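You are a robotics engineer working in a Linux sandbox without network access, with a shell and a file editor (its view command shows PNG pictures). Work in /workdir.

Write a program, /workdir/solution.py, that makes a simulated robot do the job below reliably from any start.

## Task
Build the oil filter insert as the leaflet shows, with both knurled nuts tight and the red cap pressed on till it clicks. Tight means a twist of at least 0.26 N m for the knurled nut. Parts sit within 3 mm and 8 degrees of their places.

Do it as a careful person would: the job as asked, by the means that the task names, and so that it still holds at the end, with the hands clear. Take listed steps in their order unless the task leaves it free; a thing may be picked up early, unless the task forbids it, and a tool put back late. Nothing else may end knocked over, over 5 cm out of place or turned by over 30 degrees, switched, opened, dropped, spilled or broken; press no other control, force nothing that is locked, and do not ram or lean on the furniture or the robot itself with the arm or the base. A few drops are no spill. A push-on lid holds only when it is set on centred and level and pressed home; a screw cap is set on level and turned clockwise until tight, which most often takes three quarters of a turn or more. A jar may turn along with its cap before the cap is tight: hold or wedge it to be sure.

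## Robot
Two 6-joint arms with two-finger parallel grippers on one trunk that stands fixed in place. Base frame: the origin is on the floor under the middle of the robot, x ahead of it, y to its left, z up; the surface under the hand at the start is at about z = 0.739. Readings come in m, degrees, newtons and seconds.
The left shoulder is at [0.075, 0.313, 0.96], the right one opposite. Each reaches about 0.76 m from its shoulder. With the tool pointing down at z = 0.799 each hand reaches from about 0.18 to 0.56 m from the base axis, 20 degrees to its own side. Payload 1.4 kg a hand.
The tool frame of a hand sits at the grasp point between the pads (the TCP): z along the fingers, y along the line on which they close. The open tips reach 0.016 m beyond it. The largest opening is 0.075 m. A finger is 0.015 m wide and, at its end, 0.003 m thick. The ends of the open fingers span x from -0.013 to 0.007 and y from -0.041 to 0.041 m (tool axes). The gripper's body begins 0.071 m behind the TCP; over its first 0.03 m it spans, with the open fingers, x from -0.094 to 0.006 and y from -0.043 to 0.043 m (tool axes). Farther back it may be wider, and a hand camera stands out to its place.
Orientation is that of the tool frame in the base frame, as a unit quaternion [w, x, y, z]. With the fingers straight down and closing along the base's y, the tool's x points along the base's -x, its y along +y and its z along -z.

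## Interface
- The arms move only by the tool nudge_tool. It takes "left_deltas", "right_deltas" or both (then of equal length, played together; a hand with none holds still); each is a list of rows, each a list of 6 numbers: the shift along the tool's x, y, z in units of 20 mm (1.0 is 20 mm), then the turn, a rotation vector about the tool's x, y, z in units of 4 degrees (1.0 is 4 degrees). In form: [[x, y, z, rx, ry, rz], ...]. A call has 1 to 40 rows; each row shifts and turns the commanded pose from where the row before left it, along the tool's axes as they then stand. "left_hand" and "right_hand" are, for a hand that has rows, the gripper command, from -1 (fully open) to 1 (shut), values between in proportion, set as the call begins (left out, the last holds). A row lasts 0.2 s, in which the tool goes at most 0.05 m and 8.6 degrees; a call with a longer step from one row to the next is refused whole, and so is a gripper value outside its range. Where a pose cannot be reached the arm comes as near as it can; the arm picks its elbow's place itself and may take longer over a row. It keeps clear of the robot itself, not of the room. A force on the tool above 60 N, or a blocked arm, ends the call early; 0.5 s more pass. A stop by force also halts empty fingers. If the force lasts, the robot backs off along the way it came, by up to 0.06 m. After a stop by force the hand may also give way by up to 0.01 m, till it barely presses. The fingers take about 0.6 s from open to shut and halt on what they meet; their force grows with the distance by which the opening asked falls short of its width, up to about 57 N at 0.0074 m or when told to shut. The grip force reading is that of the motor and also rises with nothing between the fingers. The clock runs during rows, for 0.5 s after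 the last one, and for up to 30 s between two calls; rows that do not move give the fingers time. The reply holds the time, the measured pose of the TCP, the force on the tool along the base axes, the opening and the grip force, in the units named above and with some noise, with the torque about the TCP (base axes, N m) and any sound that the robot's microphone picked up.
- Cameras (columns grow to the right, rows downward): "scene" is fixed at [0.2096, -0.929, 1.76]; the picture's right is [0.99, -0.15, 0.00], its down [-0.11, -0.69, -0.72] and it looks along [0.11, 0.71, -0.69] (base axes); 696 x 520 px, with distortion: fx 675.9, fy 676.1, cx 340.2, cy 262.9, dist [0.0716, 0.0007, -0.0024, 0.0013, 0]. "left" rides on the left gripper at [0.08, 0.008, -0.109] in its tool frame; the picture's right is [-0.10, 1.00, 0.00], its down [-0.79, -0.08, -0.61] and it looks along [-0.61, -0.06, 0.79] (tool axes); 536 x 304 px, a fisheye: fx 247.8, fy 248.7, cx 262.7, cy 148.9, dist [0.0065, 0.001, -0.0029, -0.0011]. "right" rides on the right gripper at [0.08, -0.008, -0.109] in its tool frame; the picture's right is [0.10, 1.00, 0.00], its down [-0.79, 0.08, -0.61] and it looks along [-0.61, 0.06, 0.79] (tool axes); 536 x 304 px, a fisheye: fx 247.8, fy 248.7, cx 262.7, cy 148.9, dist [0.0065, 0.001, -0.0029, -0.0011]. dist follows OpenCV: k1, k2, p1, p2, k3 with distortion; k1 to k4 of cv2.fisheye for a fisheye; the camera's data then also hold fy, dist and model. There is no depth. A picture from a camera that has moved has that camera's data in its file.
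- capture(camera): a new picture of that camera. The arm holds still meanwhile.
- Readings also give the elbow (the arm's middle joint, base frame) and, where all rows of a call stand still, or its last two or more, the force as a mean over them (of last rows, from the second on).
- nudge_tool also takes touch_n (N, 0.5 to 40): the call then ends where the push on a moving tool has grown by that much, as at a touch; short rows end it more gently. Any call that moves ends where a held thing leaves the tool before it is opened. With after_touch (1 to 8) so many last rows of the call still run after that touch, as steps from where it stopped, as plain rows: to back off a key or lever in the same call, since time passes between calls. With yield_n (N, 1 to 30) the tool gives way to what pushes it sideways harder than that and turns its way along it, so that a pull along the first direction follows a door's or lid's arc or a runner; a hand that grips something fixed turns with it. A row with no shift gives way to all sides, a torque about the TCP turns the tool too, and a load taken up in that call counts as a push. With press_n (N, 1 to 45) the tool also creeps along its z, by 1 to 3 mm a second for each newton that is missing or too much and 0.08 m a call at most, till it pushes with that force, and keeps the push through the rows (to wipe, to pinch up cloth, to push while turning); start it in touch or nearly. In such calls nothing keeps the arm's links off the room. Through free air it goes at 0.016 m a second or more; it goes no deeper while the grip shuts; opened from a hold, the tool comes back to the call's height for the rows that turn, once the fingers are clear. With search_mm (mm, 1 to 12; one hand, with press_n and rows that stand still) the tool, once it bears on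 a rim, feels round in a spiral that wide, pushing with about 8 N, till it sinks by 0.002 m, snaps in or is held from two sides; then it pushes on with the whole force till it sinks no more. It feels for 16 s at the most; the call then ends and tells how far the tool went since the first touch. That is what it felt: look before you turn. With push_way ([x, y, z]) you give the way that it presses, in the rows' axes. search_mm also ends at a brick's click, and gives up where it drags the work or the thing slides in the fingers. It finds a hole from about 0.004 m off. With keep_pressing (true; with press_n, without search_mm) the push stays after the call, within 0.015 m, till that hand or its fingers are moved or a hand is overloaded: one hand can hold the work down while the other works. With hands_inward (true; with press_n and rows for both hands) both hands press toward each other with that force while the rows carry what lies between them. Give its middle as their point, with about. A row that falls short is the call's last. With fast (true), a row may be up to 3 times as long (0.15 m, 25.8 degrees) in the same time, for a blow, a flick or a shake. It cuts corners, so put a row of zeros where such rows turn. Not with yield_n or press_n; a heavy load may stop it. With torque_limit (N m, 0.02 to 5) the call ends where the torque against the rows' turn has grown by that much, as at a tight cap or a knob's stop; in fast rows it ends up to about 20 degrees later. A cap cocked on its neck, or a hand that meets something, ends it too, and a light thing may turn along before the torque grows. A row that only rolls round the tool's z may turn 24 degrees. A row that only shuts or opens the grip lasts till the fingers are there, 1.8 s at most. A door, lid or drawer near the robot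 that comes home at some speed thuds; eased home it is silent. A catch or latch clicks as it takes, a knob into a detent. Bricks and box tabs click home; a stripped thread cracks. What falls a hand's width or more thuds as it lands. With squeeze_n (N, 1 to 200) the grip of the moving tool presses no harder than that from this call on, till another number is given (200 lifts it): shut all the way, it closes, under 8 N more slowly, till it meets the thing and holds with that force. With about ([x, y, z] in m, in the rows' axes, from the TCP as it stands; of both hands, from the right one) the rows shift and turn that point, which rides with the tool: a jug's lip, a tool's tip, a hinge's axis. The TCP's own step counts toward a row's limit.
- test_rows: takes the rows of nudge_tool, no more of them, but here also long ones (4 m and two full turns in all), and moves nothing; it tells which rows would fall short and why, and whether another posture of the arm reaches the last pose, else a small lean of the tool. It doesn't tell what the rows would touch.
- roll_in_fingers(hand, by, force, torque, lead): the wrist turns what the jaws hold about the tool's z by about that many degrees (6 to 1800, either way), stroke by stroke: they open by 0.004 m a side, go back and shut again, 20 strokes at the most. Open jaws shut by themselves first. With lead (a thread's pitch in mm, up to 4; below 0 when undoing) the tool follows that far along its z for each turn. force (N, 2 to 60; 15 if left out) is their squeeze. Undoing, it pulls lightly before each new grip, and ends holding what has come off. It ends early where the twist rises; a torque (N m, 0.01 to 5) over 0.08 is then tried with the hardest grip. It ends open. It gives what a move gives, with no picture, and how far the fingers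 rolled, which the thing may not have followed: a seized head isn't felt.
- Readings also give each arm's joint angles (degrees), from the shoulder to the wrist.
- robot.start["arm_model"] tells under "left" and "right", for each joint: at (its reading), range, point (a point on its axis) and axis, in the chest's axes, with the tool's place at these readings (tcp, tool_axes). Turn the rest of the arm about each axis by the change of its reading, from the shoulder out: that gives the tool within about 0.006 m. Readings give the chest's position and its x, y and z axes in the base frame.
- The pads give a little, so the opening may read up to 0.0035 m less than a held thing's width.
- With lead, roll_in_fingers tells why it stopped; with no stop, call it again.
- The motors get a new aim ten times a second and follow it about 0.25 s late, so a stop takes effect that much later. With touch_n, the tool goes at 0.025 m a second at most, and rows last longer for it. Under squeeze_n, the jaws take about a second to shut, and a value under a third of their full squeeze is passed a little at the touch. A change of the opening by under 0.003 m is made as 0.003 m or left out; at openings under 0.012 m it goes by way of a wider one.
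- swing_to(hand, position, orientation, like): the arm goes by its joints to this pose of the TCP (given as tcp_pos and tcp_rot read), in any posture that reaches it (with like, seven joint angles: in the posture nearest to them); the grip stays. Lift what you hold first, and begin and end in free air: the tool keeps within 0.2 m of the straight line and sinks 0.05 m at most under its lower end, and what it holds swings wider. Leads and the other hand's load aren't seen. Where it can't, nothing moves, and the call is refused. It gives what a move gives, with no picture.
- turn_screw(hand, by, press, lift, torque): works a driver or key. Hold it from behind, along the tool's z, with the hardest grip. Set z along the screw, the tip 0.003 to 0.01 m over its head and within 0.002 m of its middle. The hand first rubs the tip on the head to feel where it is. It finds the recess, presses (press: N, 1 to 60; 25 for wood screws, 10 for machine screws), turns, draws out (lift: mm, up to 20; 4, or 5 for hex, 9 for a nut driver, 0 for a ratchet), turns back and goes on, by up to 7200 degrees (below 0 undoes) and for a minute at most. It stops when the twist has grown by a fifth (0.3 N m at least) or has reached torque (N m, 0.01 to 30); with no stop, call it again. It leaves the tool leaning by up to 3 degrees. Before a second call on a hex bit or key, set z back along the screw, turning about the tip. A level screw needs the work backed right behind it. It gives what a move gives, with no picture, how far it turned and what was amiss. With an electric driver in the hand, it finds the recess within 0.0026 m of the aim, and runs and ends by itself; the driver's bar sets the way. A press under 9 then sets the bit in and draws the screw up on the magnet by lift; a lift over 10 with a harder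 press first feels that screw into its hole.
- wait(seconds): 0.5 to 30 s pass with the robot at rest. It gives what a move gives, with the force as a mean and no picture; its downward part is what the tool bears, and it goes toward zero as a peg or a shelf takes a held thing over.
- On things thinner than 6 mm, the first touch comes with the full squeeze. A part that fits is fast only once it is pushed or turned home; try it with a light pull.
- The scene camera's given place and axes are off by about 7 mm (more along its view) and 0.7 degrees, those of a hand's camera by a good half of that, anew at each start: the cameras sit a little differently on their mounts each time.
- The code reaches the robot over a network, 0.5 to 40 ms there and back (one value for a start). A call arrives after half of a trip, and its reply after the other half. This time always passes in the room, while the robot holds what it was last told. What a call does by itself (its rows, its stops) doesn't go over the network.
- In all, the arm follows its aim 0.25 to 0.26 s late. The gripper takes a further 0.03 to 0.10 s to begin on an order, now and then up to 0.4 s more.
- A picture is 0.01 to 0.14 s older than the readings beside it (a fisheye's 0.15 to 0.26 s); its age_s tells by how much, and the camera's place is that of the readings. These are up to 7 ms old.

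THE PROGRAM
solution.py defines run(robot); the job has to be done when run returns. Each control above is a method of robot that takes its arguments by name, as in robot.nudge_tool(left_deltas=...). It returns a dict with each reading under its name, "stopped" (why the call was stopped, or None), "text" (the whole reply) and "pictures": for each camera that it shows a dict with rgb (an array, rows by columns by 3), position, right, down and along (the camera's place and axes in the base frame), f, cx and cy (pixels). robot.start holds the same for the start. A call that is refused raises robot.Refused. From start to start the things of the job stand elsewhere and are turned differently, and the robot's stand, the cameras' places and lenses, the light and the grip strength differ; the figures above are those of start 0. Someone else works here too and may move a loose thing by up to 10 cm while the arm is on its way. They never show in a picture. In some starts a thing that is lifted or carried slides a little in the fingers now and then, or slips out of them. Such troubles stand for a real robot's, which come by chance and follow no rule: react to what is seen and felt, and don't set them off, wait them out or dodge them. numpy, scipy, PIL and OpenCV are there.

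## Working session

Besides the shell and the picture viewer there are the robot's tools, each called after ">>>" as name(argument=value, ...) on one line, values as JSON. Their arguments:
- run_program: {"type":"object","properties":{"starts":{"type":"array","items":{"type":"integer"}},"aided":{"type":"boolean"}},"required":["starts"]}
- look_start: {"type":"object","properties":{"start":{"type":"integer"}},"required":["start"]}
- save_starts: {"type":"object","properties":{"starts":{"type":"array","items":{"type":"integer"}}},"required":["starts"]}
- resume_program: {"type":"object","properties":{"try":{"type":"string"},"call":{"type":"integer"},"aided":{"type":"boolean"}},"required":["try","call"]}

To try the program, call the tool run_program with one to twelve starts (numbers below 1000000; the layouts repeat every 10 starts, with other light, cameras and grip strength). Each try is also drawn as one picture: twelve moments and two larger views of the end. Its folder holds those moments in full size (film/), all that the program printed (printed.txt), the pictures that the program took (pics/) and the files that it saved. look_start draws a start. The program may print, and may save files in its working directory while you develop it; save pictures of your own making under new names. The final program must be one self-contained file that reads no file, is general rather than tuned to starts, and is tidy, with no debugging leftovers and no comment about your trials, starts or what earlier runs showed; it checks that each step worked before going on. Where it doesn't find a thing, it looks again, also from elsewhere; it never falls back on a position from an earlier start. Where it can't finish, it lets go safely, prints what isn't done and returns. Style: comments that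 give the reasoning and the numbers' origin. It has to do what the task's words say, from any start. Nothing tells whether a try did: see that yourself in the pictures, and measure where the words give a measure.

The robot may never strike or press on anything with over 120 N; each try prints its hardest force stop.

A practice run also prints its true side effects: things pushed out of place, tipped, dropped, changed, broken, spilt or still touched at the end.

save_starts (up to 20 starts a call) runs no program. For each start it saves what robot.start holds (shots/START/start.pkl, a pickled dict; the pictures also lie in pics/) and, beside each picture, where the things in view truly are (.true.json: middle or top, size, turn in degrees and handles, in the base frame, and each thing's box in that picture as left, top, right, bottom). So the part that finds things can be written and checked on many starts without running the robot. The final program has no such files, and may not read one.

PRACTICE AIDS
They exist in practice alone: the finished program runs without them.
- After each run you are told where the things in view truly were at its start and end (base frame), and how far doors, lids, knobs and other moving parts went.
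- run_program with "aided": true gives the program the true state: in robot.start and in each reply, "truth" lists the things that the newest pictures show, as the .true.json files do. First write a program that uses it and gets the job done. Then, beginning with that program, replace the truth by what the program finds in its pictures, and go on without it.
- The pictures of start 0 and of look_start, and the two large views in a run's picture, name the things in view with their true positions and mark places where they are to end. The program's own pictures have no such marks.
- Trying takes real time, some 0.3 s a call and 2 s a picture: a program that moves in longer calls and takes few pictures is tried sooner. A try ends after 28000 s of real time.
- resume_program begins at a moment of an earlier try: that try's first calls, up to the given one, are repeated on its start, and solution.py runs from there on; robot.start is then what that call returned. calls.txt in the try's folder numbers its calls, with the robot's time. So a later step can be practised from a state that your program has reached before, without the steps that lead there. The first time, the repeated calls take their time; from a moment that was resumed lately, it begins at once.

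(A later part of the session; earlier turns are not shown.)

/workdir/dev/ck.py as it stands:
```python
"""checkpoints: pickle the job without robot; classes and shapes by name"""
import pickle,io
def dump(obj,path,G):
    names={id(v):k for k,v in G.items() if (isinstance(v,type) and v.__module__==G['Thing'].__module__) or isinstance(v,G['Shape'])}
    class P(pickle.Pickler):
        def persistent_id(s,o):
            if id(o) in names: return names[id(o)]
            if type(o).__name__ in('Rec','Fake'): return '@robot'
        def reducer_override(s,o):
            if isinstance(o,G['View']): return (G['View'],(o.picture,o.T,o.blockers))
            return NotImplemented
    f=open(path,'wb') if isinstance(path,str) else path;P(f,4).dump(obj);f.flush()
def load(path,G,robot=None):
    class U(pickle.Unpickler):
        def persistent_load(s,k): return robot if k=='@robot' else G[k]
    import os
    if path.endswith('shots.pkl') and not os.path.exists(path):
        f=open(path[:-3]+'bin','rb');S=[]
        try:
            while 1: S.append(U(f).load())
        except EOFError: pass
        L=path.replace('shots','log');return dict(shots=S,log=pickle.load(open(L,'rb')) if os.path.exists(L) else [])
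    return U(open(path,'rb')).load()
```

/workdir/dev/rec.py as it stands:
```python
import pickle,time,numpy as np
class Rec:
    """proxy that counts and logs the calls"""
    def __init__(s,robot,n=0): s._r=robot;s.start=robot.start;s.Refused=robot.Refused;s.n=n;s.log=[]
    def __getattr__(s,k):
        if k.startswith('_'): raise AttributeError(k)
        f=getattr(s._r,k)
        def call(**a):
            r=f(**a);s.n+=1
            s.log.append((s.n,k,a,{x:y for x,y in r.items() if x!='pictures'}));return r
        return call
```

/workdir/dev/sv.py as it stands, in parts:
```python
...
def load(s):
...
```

>>> run_program(starts=[93,98,102,104,105,106,107,109,110,111], aided=true)

```text
start 93: the program ran to its end; ended at 1889 s after 903 calls; force stops 0; side effects: none; picture: runs/090_start93/film.png
truly, at the start (base frame, m): filter candle middle [0.373, 0.377, 0.802], turned -79.0 degrees; filter candle middle [0.428, 0.388, 0.802], turned -79.0 degrees; filter candle middle [0.384, 0.322, 0.802], turned -79.0 degrees; filter candle middle [0.439, 0.333, 0.802], turned -79.0 degrees; filter candle middle [0.471, -0.008, 0.802], turned -88.0 degrees; filter candle middle [0.527, -0.006, 0.802], turned -88.0 degrees; filter candle middle [0.474, -0.064, 0.802], turned -88.0 degrees; filter candle middle [0.53, -0.062, 0.802], turned -88.0 degrees; distance tube middle [0.377, 0.578, 0.813], turned -94.0 degrees; distance tube middle [0.368, 0.463, 0.813], turned -94.0 degrees; bronze bush middle [0.527, 0.344, 0.745], turned 39.0 degrees; drive shaft middle [0.372, 0.52, 0.817], turned -94.0 degrees; top plate middle [0.593, -0.191, 0.742], turned 13.0 degrees; gear wheel middle [0.355, -0.099, 0.738], turned -98.0 degrees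; retaining cap middle [0.247, 0.508, 0.738], turned -43.0 degrees; knurled nut middle [0.426, -0.25, 0.739], turned -118.0 degrees
truly, at the end (base frame, m): filter candle middle [0.528, 0.128, 0.818], turned -91.0 degrees; filter candle middle [0.502, 0.193, 0.818], turned -126.0 degrees; filter candle middle [0.509, 0.097, 0.818], turned -101.0 degrees; filter candle middle [0.525, 0.164, 0.818], turned -100.0 degrees; filter candle middle [0.431, 0.188, 0.818], turned -56.0 degrees; filter candle middle [0.415, 0.12, 0.818], turned -121.0 degrees; filter candle middle [0.438, 0.091, 0.818], turned -81.0 degrees; filter candle middle [0.411, 0.157, 0.818], turned -61.0 degrees; distance tube middle [0.475, 0.082, 0.821], turned -157.0 degrees; distance tube middle [0.465, 0.202, 0.821], turned -128.0 degrees; bronze bush middle [0.47, 0.142, 0.768], turned -10.0 degrees; drive shaft middle [0.471, 0.142, 0.837], turned -177.0 degrees; top plate middle [0.47, 0.142, 0.882], turned 94.0 degrees; gear wheel middle [0.47, 0.142, 0.9], turned 2.0 degrees; retaining cap middle [0.471, 0.142, 0.916], turned -138.0 degrees; knurled nut middle [0.474, 0.082, 0.885], turned -86.0 degrees
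Looking again, since the gear slipped out of the fingers.
The oil filter insert is built.

start 98: the program ran to its end; ended at 1705 s after 780 calls; force stops 0; side effects: none; picture: runs/090_start98/film.png
truly, at the start (base frame, m): filter candle middle [0.413, 0.223, 0.81], turned -73.0 degrees; filter candle middle [0.467, 0.239, 0.81], turned -73.0 degrees; filter candle middle [0.429, 0.169, 0.81], turned -73.0 degrees; filter candle middle [0.483, 0.185, 0.81], turned -73.0 degrees; filter candle middle [0.418, -0.134, 0.81], turned -87.0 degrees; filter candle middle [0.473, -0.13, 0.81], turned -87.0 degrees; filter candle middle [0.421, -0.189, 0.81], turned -87.0 degrees; filter candle middle [0.477, -0.186, 0.81], turned -87.0 degrees; distance tube middle [0.525, 0.437, 0.821], turned -58.0 degrees; distance tube middle [0.587, 0.338, 0.821], turned -58.0 degrees; bronze bush middle [0.427, 0.379, 0.753], turned 179.0 degrees; drive shaft middle [0.556, 0.388, 0.825], turned -58.0 degrees; top plate middle [0.53, -0.344, 0.749], turned -73.0 degrees; gear wheel middle [0.339, -0.216, 0.745], turned 96.0 degrees; retaining cap middle [0.321, 0.046, 0.746], turned 51.0 degrees; knurled nut middle [0.345, -0.008, 0.746], turned 63.0 degrees
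truly, at the end (base frame, m): filter candle middle [0.472, -0.045, 0.826], turned -93.0 degrees; filter candle middle [0.548, 0.048, 0.826], turned -93.0 degrees; filter candle middle [0.452, -0.013, 0.826], turned -113.0 degrees; filter candle middle [0.478, 0.052, 0.826], turned -54.0 degrees; filter candle middle [0.568, 0.017, 0.826], turned -87.0 degrees; filter candle middle [0.566, -0.019, 0.826], turned -50.0 degrees; filter candle middle [0.454, 0.023, 0.826], turned -52.0 degrees; filter candle middle [0.543, -0.048, 0.826], turned -67.0 degrees; distance tube middle [0.513, 0.062, 0.829], turned -138.0 degrees; top plate middle [0.51, 0.002, 0.89], turned -93.0 degrees; gear wheel middle [0.509, 0.002, 0.908], turned 87.0 degrees; retaining cap middle [0.509, 0.003, 0.923], turned 56.0 degrees; knurled nut middle [0.513, 0.062, 0.893], turned 79.0 degrees; knurled nut middle [0.507, -0.058, 0.893], turned 174.0 degrees; red hydraulic hose middle [0.398, -0.517, 0.744]; clamping nut middle [0.466, 0.517, 0.746], turned -93.0 degrees
The oil filter insert is built.

start 102: the program ran to its end; ended at 1800 s after 858 calls; force stops 0; side effects: none; picture: runs/090_start102/film.png
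truly, at the start (base frame, m): filter candle middle [0.449, 0.291, 0.804], turned -92.0 degrees; filter candle middle [0.505, 0.288, 0.804], turned -92.0 degrees; filter candle middle [0.447, 0.235, 0.804], turned -92.0 degrees; filter candle middle [0.503, 0.232, 0.804], turned -92.0 degrees; filter candle middle [0.492, -0.105, 0.804], turned -83.0 degrees; filter candle middle [0.548, -0.098, 0.804], turned -83.0 degrees; filter candle middle [0.5, -0.161, 0.804], turned -83.0 degrees; filter candle middle [0.555, -0.154, 0.804], turned -83.0 degrees; distance tube middle [0.525, 0.481, 0.815], turned -101.0 degrees; distance tube middle [0.504, 0.367, 0.815], turned -101.0 degrees; bronze bush middle [0.426, 0.449, 0.747], turned -129.0 degrees; drive shaft middle [0.514, 0.424, 0.819], turned -101.0 degrees; top plate middle [0.529, -0.278, 0.744], turned -88.0 degrees; gear wheel middle [0.393, -0.076, 0.74], turned 79.0 degrees; retaining cap middle [0.583, 0.219, 0.74], turned 79.0 degrees; knurled nut middle [0.527, -0.04, 0.741], turned 82.0 degrees
truly, at the end (base frame, m): filter candle middle [0.527, 0.116, 0.82], turned -79.0 degrees; filter candle middle [0.529, 0.018, 0.82], turned -119.0 degrees; filter candle middle [0.507, 0.048, 0.82], turned -127.0 degrees; filter candle middle [0.597, 0.117, 0.82], turned -103.0 degrees; filter candle middle [0.62, 0.088, 0.82], turned -78.0 degrees; filter candle middle [0.621, 0.051, 0.82], turned -63.0 degrees; filter candle middle [0.506, 0.086, 0.82], turned -59.0 degrees; filter candle middle [0.6, 0.02, 0.82], turned -69.0 degrees; distance tube middle [0.565, 0.007, 0.823], turned -138.0 degrees; distance tube middle [0.562, 0.128, 0.823], turned -172.0 degrees; bronze bush middle [0.564, 0.069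, 0.77], turned -169.0 degrees; drive shaft middle [0.563, 0.069, 0.839], turned -179.0 degrees; top plate middle [0.563, 0.068, 0.884], turned -89.0 degrees; gear wheel middle [0.563, 0.069, 0.903], turned 91.0 degrees; retaining cap middle [0.563, 0.069, 0.918], turned 65.0 degrees; knurled nut middle [0.565, 0.008, 0.887], turned 17.0 degrees
The oil filter insert is built.

start 104: the program ran to its end; ended at 1672 s after 763 calls; force stops 0; side effects: none; picture: runs/090_start104/film.png
truly, at the start (base frame, m): filter candle middle [0.325, 0.239, 0.807], turned -107.0 degrees; filter candle middle [0.378, 0.223, 0.807], turned -107.0 degrees; filter candle middle [0.308, 0.186, 0.807], turned -107.0 degrees; filter candle middle [0.362, 0.169, 0.807], turned -107.0 degrees; filter candle middle [0.452, -0.162, 0.807], turned -92.0 degrees; filter candle middle [0.508, -0.164, 0.807], turned -92.0 degrees; filter candle middle [0.45, -0.218, 0.807], turned -92.0 degrees; filter candle middle [0.506, -0.22, 0.807], turned -92.0 degrees; distance tube middle [0.415, 0.426, 0.818], turned -75.0 degrees; distance tube middle [0.444, 0.314, 0.818], turned -75.0 degrees; bronze bush middle [0.561, 0.118, 0.75], turned -82.0 degrees; drive shaft middle [0.43, 0.37, 0.822], turned -75.0 degrees; top plate middle [0.439, -0.354, 0.747], turned -99.0 degrees; gear wheel middle [0.305, -0.095, 0.743], turned -133.0 degrees; retaining cap middle [0.326, 0.014, 0.743], turned -164.0 degrees; knurled nut middle [0.303, -0.349, 0.744], turned 39.0 degrees
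truly, at the end (base frame, m): filter candle middle [0.515, 0.041, 0.823], turned -134.0 degrees; filter candle middle [0.535, 0.01, 0.823], turned -156.0 degrees; filter candle middle [0.438, -0.05, 0.823], turned -99.0 degrees; filter candle middle [0.445, 0.046, 0.823], turned -83.0 degrees; filter candle middle [0.419, -0.019, 0.823], turned -104.0 degrees; filter candle middle [0.508, -0.056, 0.823], turned -79.0 degrees; filter candle middle [0.421, 0.017, 0.823], turned -64.0 degrees; filter candle middle [0.532, -0.027, 0.823], turned -34.0 degrees; distance tube middle [0.482, 0.055, 0.826], turned -105.0 degrees; top plate middle [0.477, -0.005, 0.887], turned -94.0 degrees; gear wheel middle [0.476, -0.004, 0.906], turned -95.0 degrees; retaining cap middle [0.476, -0.004, 0.921], turned -159.0 degrees; knurled nut middle [0.473, -0.064, 0.89], turned 106.0 degrees; knurled nut middle [0.481, 0.055, 0.89], turned 126.0 degrees; red hydraulic hose middle [0.339, -0.473, 0.741]; shaft holder middle [0.428, 0.37, 0.764], turned -76.0 degrees
The oil filter insert is built.

start 105: the program ran to its end; ended at 3004 s after 1519 calls; force stops 0; side effects: none; picture: runs/090_start105/film.png
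truly, at the start (base frame, m): filter candle middle [0.449, 0.223, 0.809], turned -86.0 degrees; filter candle middle [0.504, 0.227, 0.809], turned -86.0 degrees; filter candle middle [0.453, 0.167, 0.809], turned -86.0 degrees; filter candle middle [0.509, 0.171, 0.809], turned -86.0 degrees; filter candle middle [0.376, -0.137, 0.809], turned -101.0 degrees; filter candle middle [0.431, -0.148, 0.809], turned -101.0 degrees; filter candle middle [0.365, -0.192, 0.809], turned -101.0 degrees; filter candle middle [0.42, -0.203, 0.809], turned -101.0 degrees; distance tube middle [0.472, 0.423, 0.819], turned -123.0 degrees; distance tube middle [0.408, 0.326, 0.819], turned -123.0 degrees; bronze bush middle [0.608, 0.251, 0.752], turned -173.0 degrees; drive shaft middle [0.44, 0.375, 0.823], turned -123.0 degrees; top plate middle [0.529, -0.34, 0.748], turned 98.0 degrees; gear wheel middle [0.367, 0.057, 0.744], turned 125.0 degrees; retaining cap middle [0.385, 0.173, 0.745], turned -123.0 degrees; knurled nut middle [0.578, 0.192, 0.745], turned 106.0 degrees
truly, at the end (base frame, m): filter candle middle [0.578, 0.063, 0.825], turned -109.0 degrees; filter candle middle [0.596, -0.005, 0.825], turned -87.0 degrees; filter candle middle [0.507, 0.067, 0.825], turned -69.0 degrees; filter candle middle [0.502, -0.03, 0.825], turned -139.0 degrees; filter candle middle [0.481, 0.002, 0.825], turned -89.0 degrees; filter candle middle [0.572, -0.034, 0.825], turned -94.0 degrees; filter candle middle [0.484, 0.039, 0.825], turned -80.0 degrees; distance tube middle [0.536, -0.043, 0.827], turned -169.0 degrees; bronze bush middle [0.54, 0.017, 0.775], turned -169.0 degrees; drive shaft middle [0.539, 0.017, 0.843], turned -96.0 degrees; top plate middle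 [0.539, 0.016, 0.888], turned 87.0 degrees; gear wheel middle [0.539, 0.017, 0.907], turned 179.0 degrees; retaining cap middle [0.539, 0.017, 0.931], turned 110.0 degrees; knurled nut middle [0.543, 0.077, 0.891], turned 85.0 degrees; knurled nut middle [0.536, -0.043, 0.891], turned 32.0 degrees; filter leaflet middle [0.772, -0.065, 0.871], turned -88.0 degrees
Looking again, since the cap did not click.
Found a stray cap.
Looking again, since the cap is held so that it cannot be set in.
Looking again, since something keeps the hand from the cap.
Looking again, since the cap is not where it should be.
call limit

start 106: the program ran to its end; ended at 1786 s after 837 calls; force stops 0; side effects: none; picture: runs/090_start106/film.png
truly, at the start (base frame, m): filter candle middle [0.467, 0.229, 0.809], turned -103.0 degrees; filter candle middle [0.521, 0.216, 0.809], turned -103.0 degrees; filter candle middle [0.454, 0.174, 0.809], turned -103.0 degrees; filter candle middle [0.509, 0.162, 0.809], turned -103.0 degrees; filter candle middle [0.424, -0.158, 0.809], turned -87.0 degrees; filter candle middle [0.48, -0.155, 0.809], turned -87.0 degrees; filter candle middle [0.427, -0.214, 0.809], turned -87.0 degrees; filter candle middle [0.482, -0.211, 0.809], turned -87.0 degrees; distance tube middle [0.567, 0.418, 0.82], turned -94.0 degrees; distance tube middle [0.559, 0.302, 0.82], turned -94.0 degrees; bronze bush middle [0.383, 0.063, 0.752], turned -48.0 degrees; drive shaft middle [0.563, 0.36, 0.824], turned -94.0 degrees; top plate middle [0.616, -0.35, 0.748], turned 3.0 degrees; gear wheel middle [0.385, -0.041, 0.744], turned -11.0 degrees; retaining cap middle [0.467, 0.347, 0.745], turned -15.0 degrees; knurled nut middle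 [0.456, 0.099, 0.745], turned 171.0 degrees
truly, at the end (base frame, m): filter candle middle [0.537, 0.037, 0.825], turned -92.0 degrees; filter candle middle [0.628, 0.003, 0.825], turned -132.0 degrees; filter candle middle [0.608, 0.034, 0.825], turned -107.0 degrees; filter candle middle [0.513, -0.029, 0.825], turned -97.0 degrees; filter candle middle [0.515, 0.008, 0.825], turned -66.0 degrees; filter candle middle [0.627, -0.033, 0.825], turned -67.0 degrees; filter candle middle [0.534, -0.059, 0.825], turned -102.0 degrees; filter candle middle [0.604, -0.062, 0.825], turned -73.0 degrees; distance tube middle [0.573, 0.047, 0.828], turned -168.0 degrees; distance tube middle [0.568, -0.073, 0.828], turned -117.0 degrees; bronze bush middle [0.57, -0.013, 0.775], turned -39.0 degrees; top plate middle [0.571, -0.013, 0.889], turned 87.0 degrees; gear wheel middle [0.57, -0.012, 0.907], turned -3.0 degrees; retaining cap middle [0.57, -0.013, 0.922], turned -50.0 degrees; knurled nut middle [0.573, 0.047, 0.892], turned 151.0 degrees; knurled nut middle [0.569, -0.073, 0.892], turned -90.0 degrees
The oil filter insert is built.

start 107: the program ran to its end; ended at 3625 s after 1592 calls; force stops 0; side effects: none; picture: runs/090_start107/film.png
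truly, at the start (base frame, m): filter candle middle [0.372, 0.3, 0.815], turned -92.0 degrees; filter candle middle [0.428, 0.298, 0.815], turned -92.0 degrees; filter candle middle [0.37, 0.244, 0.815], turned -92.0 degrees; filter candle middle [0.426, 0.242, 0.815], turned -92.0 degrees; filter candle middle [0.489, -0.063, 0.815], turned -73.0 degrees; filter candle middle [0.543, -0.047, 0.815], turned -73.0 degrees; filter candle middle [0.506, -0.117, 0.815], turned -73.0 degrees; filter candle middle [0.56, -0.1, 0.815], turned -73.0 degrees; distance tube middle [0.535, 0.511, 0.825], turned -84.0 degrees; distance tube middle [0.547, 0.396, 0.825], turned -84.0 degrees; bronze bush middle [0.33, 0.011, 0.758], turned 0.0 degrees; drive shaft middle [0.541, 0.454, 0.83], turned -84.0 degrees; top plate middle [0.496, -0.264, 0.754], turned 108.0 degrees; gear wheel middle [0.347, -0.24, 0.75], turned 151.0 degrees; retaining cap middle [0.577, 0.26, 0.751], turned 59.0 degrees; knurled nut middle [0.427, -0.043, 0.751], turned 101.0 degrees
truly, at the end (base frame, m): filter candle middle [0.582, 0.081, 0.831], turned -108.0 degrees; filter candle middle [0.483, 0.137, 0.831], turned -64.0 degrees; filter candle middle [0.578, 0.118, 0.831], turned -166.0 degrees; filter candle middle [0.553, 0.145, 0.831], turned -108.0 degrees; filter candle middle [0.493, 0.041, 0.831], turned -75.0 degrees; filter candle middle [0.469, 0.069, 0.831], turned -132.0 degrees; filter candle middle [0.564, 0.049, 0.831], turned -64.0 degrees; filter candle middle [0.465, 0.106, 0.831], turned -52.0 degrees; distance tube middle [0.53, 0.034, 0.833], turned -123.0 degrees; distance tube middle [0.516, 0.153, 0.833], turned -88.0 degrees; bronze bush middle [0.524, 0.093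, 0.781], turned 29.0 degrees; drive shaft middle [0.524, 0.093, 0.85], turned 22.0 degrees; top plate middle [0.523, 0.094, 0.895], turned 96.0 degrees; gear wheel middle [0.524, 0.094, 0.913], turned -70.0 degrees; retaining cap middle [0.75, 0.569, 0.751], turned -6.0 degrees; knurled nut middle [0.53, 0.034, 0.898], turned 100.0 degrees
Looking again, since the cap slipped out of the fingers.
Looking again, since no loose cap is to be seen.
Looking again, since no loose cap is to be seen.
Looking again, since no loose cap is to be seen.
Looking again, since no loose cap is to be seen.
call limit

start 109: the program ran to its end; ended at 1927 s after 956 calls; force stops 0; side effects: none; picture: runs/090_start109/film.png
truly, at the start (base frame, m): filter candle middle [0.502, 0.186, 0.812], turned -86.0 degrees; filter candle middle [0.558, 0.19, 0.812], turned -86.0 degrees; filter candle middle [0.506, 0.13, 0.812], turned -86.0 degrees; filter candle middle [0.562, 0.134, 0.812], turned -86.0 degrees; filter candle middle [0.382, -0.18, 0.812], turned -78.0 degrees; filter candle middle [0.437, -0.168, 0.812], turned -78.0 degrees; filter candle middle [0.394, -0.235, 0.812], turned -78.0 degrees; filter candle middle [0.448, -0.223, 0.812], turned -78.0 degrees; distance tube middle [0.493, 0.395, 0.823], turned -54.0 degrees; distance tube middle [0.561, 0.302, 0.823], turned -54.0 degrees; bronze bush middle [0.394, 0.274, 0.755], turned -54.0 degrees; drive shaft middle [0.527, 0.349, 0.827], turned -54.0 degrees; top plate middle [0.648, -0.341, 0.751], turned -169.0 degrees; gear wheel middle [0.503, -0.373, 0.747], turned -107.0 degrees; retaining cap middle [0.446, -0.061, 0.748], turned -177.0 degrees; knurled nut middle [0.482,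 0.067, 0.748], turned -161.0 degrees
truly, at the end (base frame, m): filter candle middle [0.592, 0.01, 0.828], turned -90.0 degrees; filter candle middle [0.502, -0.028, 0.828], turned -105.0 degrees; filter candle middle [0.529, -0.093, 0.828], turned -104.0 degrees; filter candle middle [0.505, -0.065, 0.828], turned -140.0 degrees; filter candle middle [0.6, -0.086, 0.828], turned -75.0 degrees; filter candle middle [0.616, -0.018, 0.828], turned -60.0 degrees; filter candle middle [0.522, 0.004, 0.828], turned -54.0 degrees; filter candle middle [0.619, -0.055, 0.828], turned -45.0 degrees; distance tube middle [0.566, -0.102, 0.831], turned -80.0 degrees; distance tube middle [0.555, 0.018, 0.831], turned -111.0 degrees; bronze bush middle [0.561, -0.042, 0.778], turned -69.0 degrees; drive shaft middle [0.561, -0.042, 0.847], turned -85.0 degrees; top plate middle [0.56, -0.041, 0.892], turned -85.0 degrees; gear wheel middle [0.56, -0.042, 0.91], turned -85.0 degrees; retaining cap middle [0.561, -0.042, 0.925], turned -163.0 degrees; knurled nut middle [0.566, -0.101, 0.895], turned 153.0 degrees
The oil filter insert is built.

start 110: the program ran to its end; ended at 1894 s after 893 calls; force stops 0; side effects: none; picture: runs/090_start110/film.png
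truly, at the start (base frame, m): filter candle middle [0.41, 0.287, 0.811], turned -86.0 degrees; filter candle middle [0.465, 0.291, 0.811], turned -86.0 degrees; filter candle middle [0.414, 0.231, 0.811], turned -86.0 degrees; filter candle middle [0.47, 0.235, 0.811], turned -86.0 degrees; filter candle middle [0.38, -0.123, 0.811], turned -89.0 degrees; filter candle middle [0.436, -0.122, 0.811], turned -89.0 degrees; filter candle middle [0.381, -0.179, 0.811], turned -89.0 degrees; filter candle middle [0.437, -0.178, 0.811], turned -89.0 degrees; distance tube middle [0.312, 0.464, 0.821], turned -84.0 degrees; distance tube middle [0.324, 0.348, 0.821], turned -84.0 degrees; bronze bush middle [0.312, 0.239, 0.754], turned -147.0 degrees; drive shaft middle [0.318, 0.406, 0.826], turned -84.0 degrees; top plate middle [0.48, -0.3, 0.75], turned -93.0 degrees; gear wheel middle [0.312, 0.013, 0.746], turned 176.0 degrees; retaining cap middle [0.409, 0.397, 0.747], turned -70.0 degrees; knurled nut middle [0.315, -0.076, 0.747], turned -8.0 degrees
truly, at the end (base frame, m): filter candle middle [0.505, 0.102, 0.827], turned -115.0 degrees; filter candle middle [0.418, 0.028, 0.827], turned -161.0 degrees; filter candle middle [0.529, 0.074, 0.827], turned -122.0 degrees; filter candle middle [0.436, 0.097, 0.827], turned -66.0 degrees; filter candle middle [0.532, 0.037, 0.827], turned -67.0 degrees; filter candle middle [0.443, 0.0, 0.827], turned -116.0 degrees; filter candle middle [0.416, 0.066, 0.827], turned -56.0 degrees; filter candle middle [0.513, 0.006, 0.827], turned -71.0 degrees; distance tube middle [0.47, 0.11, 0.829], turned -104.0 degrees; distance tube middle [0.478, -0.009, 0.829], turned -131.0 degrees; bronze bush middle [0.474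, 0.051, 0.777], turned -162.0 degrees; drive shaft middle [0.474, 0.052, 0.846], turned -175.0 degrees; top plate middle [0.473, 0.051, 0.891], turned -86.0 degrees; gear wheel middle [0.474, 0.052, 0.909], turned -173.0 degrees; retaining cap middle [0.474, 0.052, 0.924], turned -120.0 degrees; knurled nut middle [0.469, 0.111, 0.894], turned 20.0 degrees
Looking again, since the candle does not sit right in the fingers.
The oil filter insert is built.

start 111: the program ran to its end; ended at 1983 s after 978 calls; force stops 0; side effects: none; picture: runs/090_start111/film.png
truly, at the start (base frame, m): filter candle middle [0.487, 0.209, 0.806], turned -94.0 degrees; filter candle middle [0.543, 0.205, 0.806], turned -94.0 degrees; filter candle middle [0.484, 0.153, 0.806], turned -94.0 degrees; filter candle middle [0.54, 0.149, 0.806], turned -94.0 degrees; filter candle middle [0.498, -0.123, 0.806], turned -103.0 degrees; filter candle middle [0.552, -0.135, 0.806], turned -103.0 degrees; filter candle middle [0.485, -0.177, 0.806], turned -103.0 degrees; filter candle middle [0.54, -0.19, 0.806], turned -103.0 degrees; distance tube middle [0.491, 0.444, 0.816], turned -116.0 degrees; distance tube middle [0.439, 0.34, 0.816], turned -116.0 degrees; bronze bush middle [0.631, 0.158, 0.749], turned -132.0 degrees; drive shaft middle [0.465, 0.392, 0.82], turned -116.0 degrees; top plate middle [0.524, -0.329, 0.745], turned -96.0 degrees; gear wheel middle [0.376, -0.211, 0.741], turned -92.0 degrees; retaining cap middle [0.686, 0.289, 0.742], turned 158.0 degrees; knurled nut middle [0.408, 0.106, 0.742], turned -160.0 degrees
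truly, at the end (base frame, m): filter candle middle [0.529, -0.015, 0.822], turned -109.0 degrees; filter candle middle [0.556, 0.05, 0.822], turned -84.0 degrees; filter candle middle [0.532, 0.022, 0.822], turned -109.0 degrees; filter candle middle [0.626, 0.046, 0.822], turned -102.0 degrees; filter candle middle [0.548, -0.046, 0.822], turned -128.0 degrees; filter candle middle [0.642, -0.023, 0.822], turned -89.0 degrees; filter candle middle [0.645, 0.015, 0.822], turned -94.0 degrees; filter candle middle [0.619, -0.051, 0.822], turned -89.0 degrees; distance tube middle [0.583, -0.061, 0.824], turned -165.0 degrees; distance tube middle [0.591, 0.06, 0.824], turned -174.0 degrees; bronze bush middle [0.586, 0.0, 0.772], turned -116.0 degrees; top plate middle [0.587, 0.0, 0.885], turned -94.0 degrees; gear wheel middle [0.586, 0.0, 0.904], turned -92.0 degrees; retaining cap middle [0.586, 0.0, 0.919], turned 134.0 degrees; knurled nut middle [0.583, -0.06, 0.888], turned 166.0 degrees; knurled nut middle [0.591, 0.06, 0.888], turned 125.0 degrees
The oil filter insert is built.
```

```bash
cd /workdir; cp tmp/final_089.py solution.py; for s in 105 107; do echo == $s; grep -a -A14 "^[0-9]* gear " runs/090_start$s/log.txt | sed 's/ found cand[^f]*//g; s/found shaf[^fl]*//g' | cut -c1-1100 | head -12; done; for s in 93 98 102 104 106 109 110 111; do grep -a "^[0-9]* cap " runs/090_start$s/log.txt | sed 's/seen.*hover/hover/' | cut -c1-250; done
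```

```text
== 105
1093 gear r 35/8  seen -0.1,2.4,1.0 92 at -1.8,-2.0,-1.5 grip 0.4,0.2,-0.4 84  grip -0.0,0.0,0.1 86  grip -0.0,-0.0,0.1 80  square -1.4,0.1,1.1 -1 73 hover 0.4,1.1,17.7 end -0.5,-0.8,-0.2 seen -0.7,0.5,-0.4 84
1121 cap r 35/8  seen -0.2,2.5,0.2 92 at 0.1,0.5,1.4 grip -0.5,0.3,-0.4 71  grip -0.2,-0.0,0.3 93  hover -0.5,-0.1,13.9 end 0.5,0.0,-0.3 22 -1.0,-1.3,0.6 36 1.1,-1.1,1.4 48 -0.1,-0.4,-1.7 48 3.4,-0.4,2.1 TROUBLE 1148 the cap did not click
 seen 2.6,-2.8,-0.1 361202 stock 16 seat cap 1.9,-0.3,-2.9 34 seat gear -0.9,-0.2,0.1 68 seat nut 0.5,-0.3,-0.0 78 seat nut -1.0,0.3,0.9 77found cand -129.9,-195.8,-1.3 90 lacking ['cap']
 sought cap -50.5,-36.1,155.1 86 74 1211 cap r 95/8 STOPOVER seen 0.1,-0.3,-0.2 74 at -0.8,-0.4,0.6 grip -0.1,0.6,0.2 73  grip 0.0,-0.7,-0.2 77  hover -0.1,0.1,4.1 end -0.2,0.1,-0.1 sought cap -183.3,-389.2,8.4 90 76 
1241 cap r -70/8 STOPOVER seen 0.5,-0.1,0.1 95 at 0.1,0.5,0.1 grip -0.6,0.0,-0.4 73  grip -0.0,0.1,0.0 96  hover -0.4,-1.3,3.6 end -0.6,-0.3,0.3 sought cap -181.7,-39.5,9.0 92 67 
1271 cap l 60/8  seen 1.2,0.2,0.1 58 at -0.2,-0.4,1.8 grip 0.3,0.3,-2.5 58  TROUBLE 1283 the cap is held so that it cannot be set in
 grip -0.6,-0.4,1.1 60  hover 0.3,-0.6,4.8 end -0.1,-0.1,0.1 sought cap -180.9,-40.0,9.0 86 66 1354 stock 16 seat cap 1.7,-0.2,-3.9 38 seat gear 0.7,-0.3,-0.8 74 seat nut 0.3,-0.4,0.4 88 seat nut -0.2,-0.0,0.7 83found cand -71.8,176.1,-0.7 93 found cap -181.2,-39.6,0.4 62 lacking []
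 sought cap -181.2,-39.4,8.5 85 74 1364 cap r 80/8 STOPOVER seen -0.3,-2.2,0.0 69 at 0.3,-0.3,-0.2 grip -0.8,-0.1,-0.8 72  grip 0.0,0.2,-0.3 72  hover 0.4,-0.2,4.0 end -0.0,-0.2,0.7 sought cap -178.5,-393.9,8.5 93 74 
1394 cap r -60/8 STOPOVER seen 0.1,-0.3,0.1 79 at -1.1,-0.5,0.0 grip -0.1,0.2,-0.5 92  grip 0.2,-0.1,0.2 90  hover -0.5,-0.2,2.5 end -0.2,-0.9,1.3 sought cap -178.2,-41.4,8.9 90 77 
1425 cap r 70/8 STOPOVER seen -0.7,-0.7,0.1 70 at 5.7,4.5,15.2 TROUBLE 1431 something keeps the hand from the cap
1482 stock 16 seat cap -0.1,-1.0,-3.0 32 seat gear 1.2,0.6,-1.6 80 seat nut 0.4,0.4,-0.0 83 seat nut -0.1,0.5,0.5 84found cand -71.6,176.2,-0.3 86 found cap -179.3,-41.6,1.1 77 lacking []
 sought cap -179.8,-39.7,8.9 90 68 1491 cap r 60/8  seen -0.4,-1.1,0.1 58 at 0.3,0.7,0.7 grip 1.5,0.1,0.9 48  grip 0.0,-0.5,-0.2 51  hover -0.1,-0.9,11.6 caught 2.3,1.9,6.5 end 0.3,0.5,5.8 askew 0.54 seen -2.9,0.2,-0.4 49 TROUBLE 1519 the cap is not where it should be
== 107
758 gear l 35/8  seen -0.2,0.5,-0.6 94 at -0.5,0.2,1.2 grip 0.1,-0.4,-0.3 87  grip -0.2,-0.1,0.2 85  grip 0.0,0.0,-0.0 90  square -0.5,0.0,1.1 0 71 hover -0.1,0.2,13.2 end 0.3,-0.0,-0.6 seen -0.1,0.0,-1.0 91
786 cap l 25/8  seen -0.9,0.4,-0.3 94 at -0.7,0.5,-1.8 grip -1.2,-0.4,0.1 76  grip -0.3,-0.0,0.1 90  hover -0.8,-0.6,10.5 end 0.6,-0.1,0.1 TROUBLE 806 the cap slipped out of the fingers
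857 stock 16 seat cap -0.3,0.3,1.2 46 seat gear 1.0,-0.2,0.4 71 seat nut -0.2,-0.7,0.9 88 seat nut 0.3,0.1,0.9 83found cand -16.4,-174.9,-0.4 86 lacking ['cap']
 sought cap -73.5,213.4,15.4 13 0  sought cap -134.0,168.2,11.9 167 0  sought cap -136.0,234.5,7.6 38 0 934 stock 32 seat cap 1.4,0.3,11.6 38 seat gear -0.3,0.0,0.5 73 seat nut -0.3,0.2,0.1 85 seat nut -0.6,-0.1,0.7 78found cand -16.4,-174.9,-0.7 91 lacking ['cap']
 sought cap -128.4,222.8,18.4 1 0  sought cap -65.5,161.1,27.7 2 0  sought cap 10.4,-191.9,11.2 165 0  TROUBLE 963 no loose cap is to be seen
1013 stock 16 seat cap 0.5,1.6,0.1 45 seat gear 1.0,0.5,0.0 80 seat nut -0.0,0.5,0.6 86 seat nut 0.1,0.6,0.6 86found cand -16.4,-174.4,-1.0 96 lacking ['cap']
 sought cap 1.5,-59.2,146.6 54 0  sought cap -136.1,213.9,8.8 40 0  sought cap -139.6,157.8,13.6 53 0 1091 stock 32 seat cap -1.3,-0.8,0.8 39 seat gear 1.1,0.3,-0.4 71 seat nut -0.1,-0.0,0.7 81 seat nut -0.2,0.6,0.7 93found cand -103.9,190.6,-0.4 90 lacking ['cap']
 sought cap -87.8,193.9,31.5 0 0  sought cap -14.1,-84.0,1121.1 96 0  sought cap -134.0,212.9,6.1 45 0  TROUBLE 1121 no loose cap is to be seen
1170 stock 16 seat cap 0.2,-0.6,1.6 34 seat gear 1.1,0.6,-1.0 75 seat nut -0.1,-0.1,0.2 93 seat nut -0.8,0.2,1.2 84found cand -17.4,-174.7,-0.6 94 lacking ['cap']
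 sought cap -3.6,-40.3,1164.2 118 0  sought cap -78.1,151.9,13.8 50 0  sought cap 11.0,-182.4,9.2 130 0 1249 stock 32 seat cap 0.3,-0.6,1.5 34 seat gear 0.9,0.4,-0.7 85 seat nut -0.0,-0.1,0.2 90 seat nut -0.1,0.3,0.4 89found cand -104.3,190.8,-0.5 93 lacking ['cap']
 sought cap -11.3,-177.3,30.6 6 0  sought cap -142.2,153.3,9.7 30 0  sought cap -31.8,-205.9,11.8 136 0  TROUBLE 1279 no loose cap is to be seen
1329 stock 16 seat cap 1.3,-0.4,0.2 37 seat gear 1.3,0.7,-0.7 83 seat nut 0.4,0.4,0.2 87 seat nut -0.4,0.8,0.5 86found cand -16.9,-174.6,0.0 94 lacking ['cap']
866 cap l 15/8  hover -0.7,-0.4,12.0 caught -0.5,-0.9,11.5 end -5.1,2.9,6.0 askew 0.36 22 -3.3,2.5,4.6 36 -1.7,2.5,2.2 snap seen 0.8,0.7,-0.2 93
751 cap l 30/8  hover -0.5,-1.0,13.2 end -0.6,-0.2,1.3 22 0.4,0.7,3.1 36 1.5,1.0,-0.8 snap seen -1.3,0.8,-0.1 92
833 cap l 35/8  hover -0.6,-0.6,12.0 end 0.4,-0.9,2.8 22 1.5,0.6,-0.1 snap seen -0.0,1.5,-0.1 89
738 cap l 25/8  hover -0.1,0.4,12.3 end 0.2,0.2,0.6 22 -0.2,-0.6,-0.9 snap seen -0.9,1.0,-0.2 90
812 cap l 40/8  hover -0.5,-0.1,11.7 end 0.8,-0.4,1.1 22 0.5,-0.4,-0.6 snap seen -1.3,0.3,-0.1 88
931 cap r 40/8  hover -0.5,0.2,12.2 end 0.5,0.9,0.1 22 1.2,0.5,-0.4 snap seen -0.7,-0.1,-0.2 82
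868 cap l 25/8  hover -0.8,0.7,11.8 end 0.3,-0.4,2.7 22 0.9,-0.7,-0.0 snap seen 0.2,1.5,-0.1 80
950 cap l 45/8  hover 0.2,-0.0,13.0 end -0.4,-0.2,0.0 22 -1.0,-0.3,3.3 36 -0.9,0.5,-0.1 snap seen -1.3,1.1,-0.4 96
```

```bash
cd /workdir/dev; cat > t116.py <<'E'
import pickle,sys,numpy as np
L=pickle.load(open('../runs/%s/log.pkl'%sys.argv[1],'rb'));lo,hi=map(int,sys.argv[2:4])
f=lambda v,k=1:','.join('%.0f'%(x*k) for x in v)
for n,k,a,r in L:
    if lo<=n<=hi and k=='nudge_tool':
        h='left' if 'left_deltas' in a else 'right'
        T={t['name'].split()[-1]:t for t in r.get('truth') or []}
        print(n,len(a[h+'_deltas']),'tcp',f(r[h+'_tcp_pos'],1e3),'F',f(r[h+'_ft_force']),'w%.1f'%(r[h+'_width']*1e3),*['%s %s t%s y%s'%(x[0],f(T[x]['centre'],1e3),T[x].get('tilt'),T[x].get('yaw')) for x in sys.argv[4:] if x in T],r.get('heard') or '',(r.get('stopped') or '')[:90])
E
python3 t116.py 090_start105 1140 1151 cap shaft; echo; python3 t116.py 090_start107 804 808 cap shaft;echo; python3 t116.py 090_start98 770 777 cap shaft; echo; python3 t116.py 090_start111 968 975 cap shaft; echo;python3 t116.py 090_start93 886 900 cap shaft; echo; python3 t116.py 087_start90 830 843 cap shaft; grep -a -B30 "^1093 gear" ../runs/090_start105/log.txt | grep -a -A40 "^[0-9]* nut" | cut -c1-140
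```

```text
1140 5 tcp 537,15,937 F 3,3,2 w16.8 c 539,17,923 t0 y-148.0 s 539,17,843 t0 y175.0  
1141 19 tcp 536,13,937 F -12,-8,-4 w16.1 c 535,13,940 t36 y-129.0 s 539,17,844 t0 y-96.0  
1142 4 tcp 536,14,938 F -2,-2,-0 w16.1 c 536,13,941 t36 y-129.0 s 539,17,844 t0 y-96.0  
1143 27 tcp 537,14,938 F -7,-5,-3 w16.1 c 537,13,940 t36 y-129.0 s 539,17,844 t0 y-96.0  
1144 4 tcp 536,16,938 F 1,-0,0 w16.1 c 536,14,940 t36 y-129.0 s 539,17,844 t0 y-96.0  
1145 33 tcp 536,15,934 F -8,-6,-3 w16.1 c 536,14,937 t36 y-129.0 s 539,17,843 t0 y-96.0  
1146 4 tcp 538,13,934 F 2,2,1 w16.1 c 537,13,936 t36 y-129.0 s 539,17,843 t0 y-96.0  
1147 33 tcp 540,13,938 F 7,4,2 w16.1 c 539,13,940 t37 y-129.0 s 539,17,843 t0 y-96.0  
1148 4 tcp 537,12,936 F -2,-2,-1 w16.1 c 537,11,938 t36 y-129.0 s 539,17,843 t0 y-96.0  
1149 4 tcp 538,12,935 F 1,1,-0 w26.0 c 487,-16,892 t86 y-131.0 s 539,17,843 t0 y-96.0  
1150 9 tcp 528,4,976 F -1,-1,-0 w26.0 c 487,-16,892 t86 y-131.0 s 539,17,843 t0 y-96.0  

804 4 tcp 519,94,952 F -9,4,-3 w17.1 c 523,92,940 t2 y39.0 s 523,93,850 t0 y-82.0  
805 5 tcp 520,94,942 F 2,-2,2 w17.1 c 524,92,930 t2 y39.0 s 523,93,850 t0 y-82.0  
806 15 tcp 526,96,940 F 1,0,1 w0.0 c 764,471,782 t137 y-156.0 s 524,93,850 t0 y20.0 thud, thud, thud, thud stopped in row 3 (left hand): the held thing left the tool; the commanded pose is now the 
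807 4 tcp 525,101,939 F -2,1,-0 w9.9 c 750,569,751 t180 y-6.0 s 524,93,850 t0 y22.0  
808 9 tcp 515,107,980 F -1,2,-1 w9.9 c 750,569,751 t180 y-6.0 s 524,93,850 t0 y22.0  

770 4 tcp 507,5,951 F 2,-1,-0 w17.0 c 509,1,938 t1 y56.0 s 510,3,845 t0 y-91.0  
771 5 tcp 508,6,941 F 8,-5,2 w17.0 c 509,2,928 t0 y56.0 s 510,2,845 t0 y-91.0  
772 5 tcp 508,8,939 F 2,-1,0 w17.0 c 509,2,926 t1 y56.0 s 510,3,845 t0 y-91.0  
773 17 tcp 509,8,940 F -4,3,-2 w17.0 c 510,3,928 t1 y56.0 s 510,3,845 t0 y-91.0  
774 4 tcp 509,8,941 F -3,1,-1 w17.0 c 510,3,929 t1 y56.0 s 510,3,845 t0 y-91.0  
775 23 tcp 509,6,936 F -10,7,-6 w17.0 c 511,2,924 t1 y56.0 s 510,2,845 t1 y-91.0 snap 
776 4 tcp 510,7,937 F 2,-1,0 w27.1 c 509,3,923 t0 y56.0 s 509,3,845 t0 y-91.0  
777 9 tcp 500,14,979 F 0,-1,-1 w27.1 c 509,3,923 t0 y56.0 s 509,3,845 t0 y-91.0  

968 4 tcp 581,-2,953 F 1,-0,-0 w16.6 c 588,0,935 t2 y134.0 s 586,0,840 t0 y178.0  
969 4 tcp 579,-4,953 F 2,-2,1 w16.6 c 586,-1,934 t2 y133.0 s 586,0,840 t0 y178.0  
970 5 tcp 579,-5,940 F 6,-4,2 w16.6 c 586,-1,921 t1 y134.0 s 586,0,841 t0 y178.0  
971 21 tcp 578,-5,942 F -5,3,-3 w16.6 c 586,0,923 t2 y134.0 s 586,0,841 t0 y178.0  
972 4 tcp 581,-2,945 F -2,2,-1 w16.6 c 587,0,926 t1 y134.0 s 586,0,841 t0 y178.0  
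973 31 tcp 580,-2,938 F -7,3,-5 w16.6 c 586,0,920 t0 y133.0 s 586,0,841 t0 y178.0 snap 
974 4 tcp 580,-2,939 F 1,-0,-0 w26.5 c 586,0,919 t0 y134.0 s 586,0,840 t0 y178.0  
975 9 tcp 580,-1,986 F -3,2,-1 w26.5 c 586,0,919 t0 y134.0 s 586,0,840 t0 y178.0  

887 7 tcp 470,142,942 F 2,-1,0 w16.6 c 474,139,933 t14 y-137.0 s 471,142,837 t0 y-177.0  
888 4 tcp 468,142,940 F 1,-0,0 w16.6 c 473,141,930 t14 y-137.0 s 471,142,837 t0 y-177.0  
889 4 tcp 468,141,938 F 1,0,0 w16.6 c 473,139,929 t14 y-137.0 s 471,142,837 t0 y-177.0  
890 4 tcp 468,142,935 F 0,-0,1 w16.6 c 472,139,926 t14 y-138.0 s 471,142,837 t0 y-177.0  
891 5 tcp 469,142,935 F 2,-2,7 w16.6 c 473,139,926 t14 y-137.0 s 471,142,837 t0 y-177.0  
892 4 tcp 469,143,937 F -1,1,-1 w16.6 c 473,140,928 t14 y-137.0 s 471,142,837 t0 y-177.0  
893 5 tcp 464,146,930 F -0,0,1 w16.6 c 469,143,920 t12 y-137.0 s 470,142,837 t0 y-177.0  
894 4 tcp 464,146,930 F -1,0,0 w16.6 c 469,143,920 t12 y-137.0 s 470,142,837 t0 y-177.0  
895 4 tcp 465,146,928 F 3,-1,0 w16.6 c 469,142,919 t14 y-137.0 s 471,142,837 t0 y-177.0  
896 17 tcp 466,145,928 F 2,-1,-1 w16.6 c 470,143,918 t10 y-138.0 s 471,142,837 t0 y-177.0  
897 4 tcp 466,144,927 F -3,1,-0 w16.6 c 470,142,918 t9 y-138.0 s 471,142,837 t0 y-177.0  
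898 21 tcp 467,143,925 F 5,-2,2 w16.6 c 470,142,916 t2 y-138.0 s 471,142,837 t0 y-177.0 snap 
899 4 tcp 467,145,925 F -1,-0,-1 w26.5 c 471,142,916 t0 y-138.0 s 471,142,837 t0 y-177.0  
900 10 tcp 469,146,971 F -1,-0,-2 w26.5 c 471,142,916 t0 y-138.0 s 471,142,837 t0 y-177.0  

830 5 tcp 471,57,936 F -1,0,0 w17.0 c 473,51,927 t1 y-120.0 s 473,51,846 t0 y-175.0  
831 4 tcp 472,57,934 F 1,-1,2 w17.0 c 473,51,926 t1 y-120.0 s 473,51,846 t0 y-175.0  
832 4 tcp 472,57,934 F 1,-0,-0 w17.0 c 473,52,926 t0 y-120.0 s 473,51,846 t0 y-175.0  
833 7 tcp 471,58,933 F -1,1,4 w17.0 c 473,51,925 t0 y-120.0 s 473,51,846 t0 y-175.0  
834 16 tcp 471,57,933 F -1,1,4 w17.0 c 473,51,925 t0 y-120.0 s 473,51,846 t0 y-175.0  
835 4 tcp 472,59,933 F -2,1,4 w17.0 c 473,51,925 t0 y-120.0 s 473,51,846 t0 y-175.0  
836 22 tcp 472,59,933 F -0,0,5 w17.0 c 473,51,925 t1 y-120.0 s 473,51,846 t0 y-175.0  
837 4 tcp 472,59,934 F 1,-0,5 w17.0 c 473,51,925 t1 y-120.0 s 473,51,846 t0 y-175.0  
838 26 tcp 472,59,930 F 0,-0,4 w17.0 c 473,51,924 t0 y-120.0 s 473,51,846 t0 y-175.0 snap 
839 4 tcp 471,57,929 F 2,-0,7 w17.0 c 473,51,924 t0 y-120.0 s 473,51,846 t0 y-175.0  
840 6 tcp 472,57,930 F -2,0,-2 w17.0 c 473,51,924 t0 y-120.0 s 473,51,846 t0 y-176.0  
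841 4 tcp 473,56,931 F 1,1,0 w26.9 c 473,51,924 t0 y-120.0 s 473,51,846 t0 y-176.0  
842 10 tcp 475,58,977 F -2,0,-1 w26.9 c 473,51,924 t0 y-120.0 s 473,51,846 t0 y-176.0  
728 nut r 30/9  seen 1.0,1.7,-0.0 77 at 0.4,-0.2,0.6 grip -1.1,0.1,0.3 71  grip -1.0,0.3,1.1 81  hover 0.3,0.1,14.8 end 2.2,1.5,0.4 askew 0.
757 stroke right 45 97 -30
  turns 6.03 828 0.21  0.15  0.17  0.17  0.22  0.24  0.34  0.38 
  turns 6.06 841 0.14  -0.03  -0.04  0.00 
  turns 6.08 850 0.11  0.16  0.05  0.08 
  turns 6.11 859 0.14  0.07  -0.03  0.13 
  turns 6.14 868 0.04  0.04  0.01  0.05 
  turns 6.17 877 0.08  0.01  0.18  0.02 
  turns 6.20 886 0.08  0.01  -0.02  0.00 
  turns 6.22 895 0.20  0.22  0.33  0.37  0.38  0.30  0.25  0.21 
  turns 6.25 908 0.20  0.03  -0.02  0.01 
  turns 6.28 917 0.15  0.12  0.00  0.08 
  turns 6.31 926 0.06  0.16  0.09  0.04 
  turns 6.34 935 0.11  0.01  0.01  0.08 
  turns 6.36 944 0.09  0.09  0.09  0.05 
  turns 6.39 953 0.06  0.04  -0.03  0.05 
  turns 6.42 962 0.13  0.05  0.02  0.08 
  turns 6.45 971 0.14  0.09  -0.02  0.15 
  turns 6.47 980 0.10  0.06  0.11  0.07 
  turns 6.50 989 0.23  0.14  -0.09  0.16  0.25  0.32  0.39  0.39 
  turns 6.53 1002 0.08  0.05  0.06  0.13 
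  turns 6.56 1011 0.15  0.08  -0.02  0.17 
  turns 6.59 1020 0.12  0.10  0.01  0.20 
  turns 6.63 1029 0.28  0.38  0.31  0.29  0.21  0.15  0.12  0.12 
  turns 6.66 1042 0.05  0.13  0.16  0.25  0.42  0.40  0.29  0.25 
  turns 6.70 1055 0.31  0.38  0.32  0.23  0.15  0.02  0.22  0.35 
  turns 6.73 1068 0.10  0.07  0.06  0.31  0.31  0.28  0.22  0.12 
  turns 6.75 1081 0.19  0.05  0.15  0.34  0.35  0.22  0.21  0.07 
1093 gear r 35/8  seen -0.1,2.4,1.0 92 at -1.8,-2.0,-1.5 grip 0.4,0.2,-0.4 84  grip -0.0,0.0,0.1 86  grip -0.0,-0.0,0.1 80  square -1.4,0.1,
```

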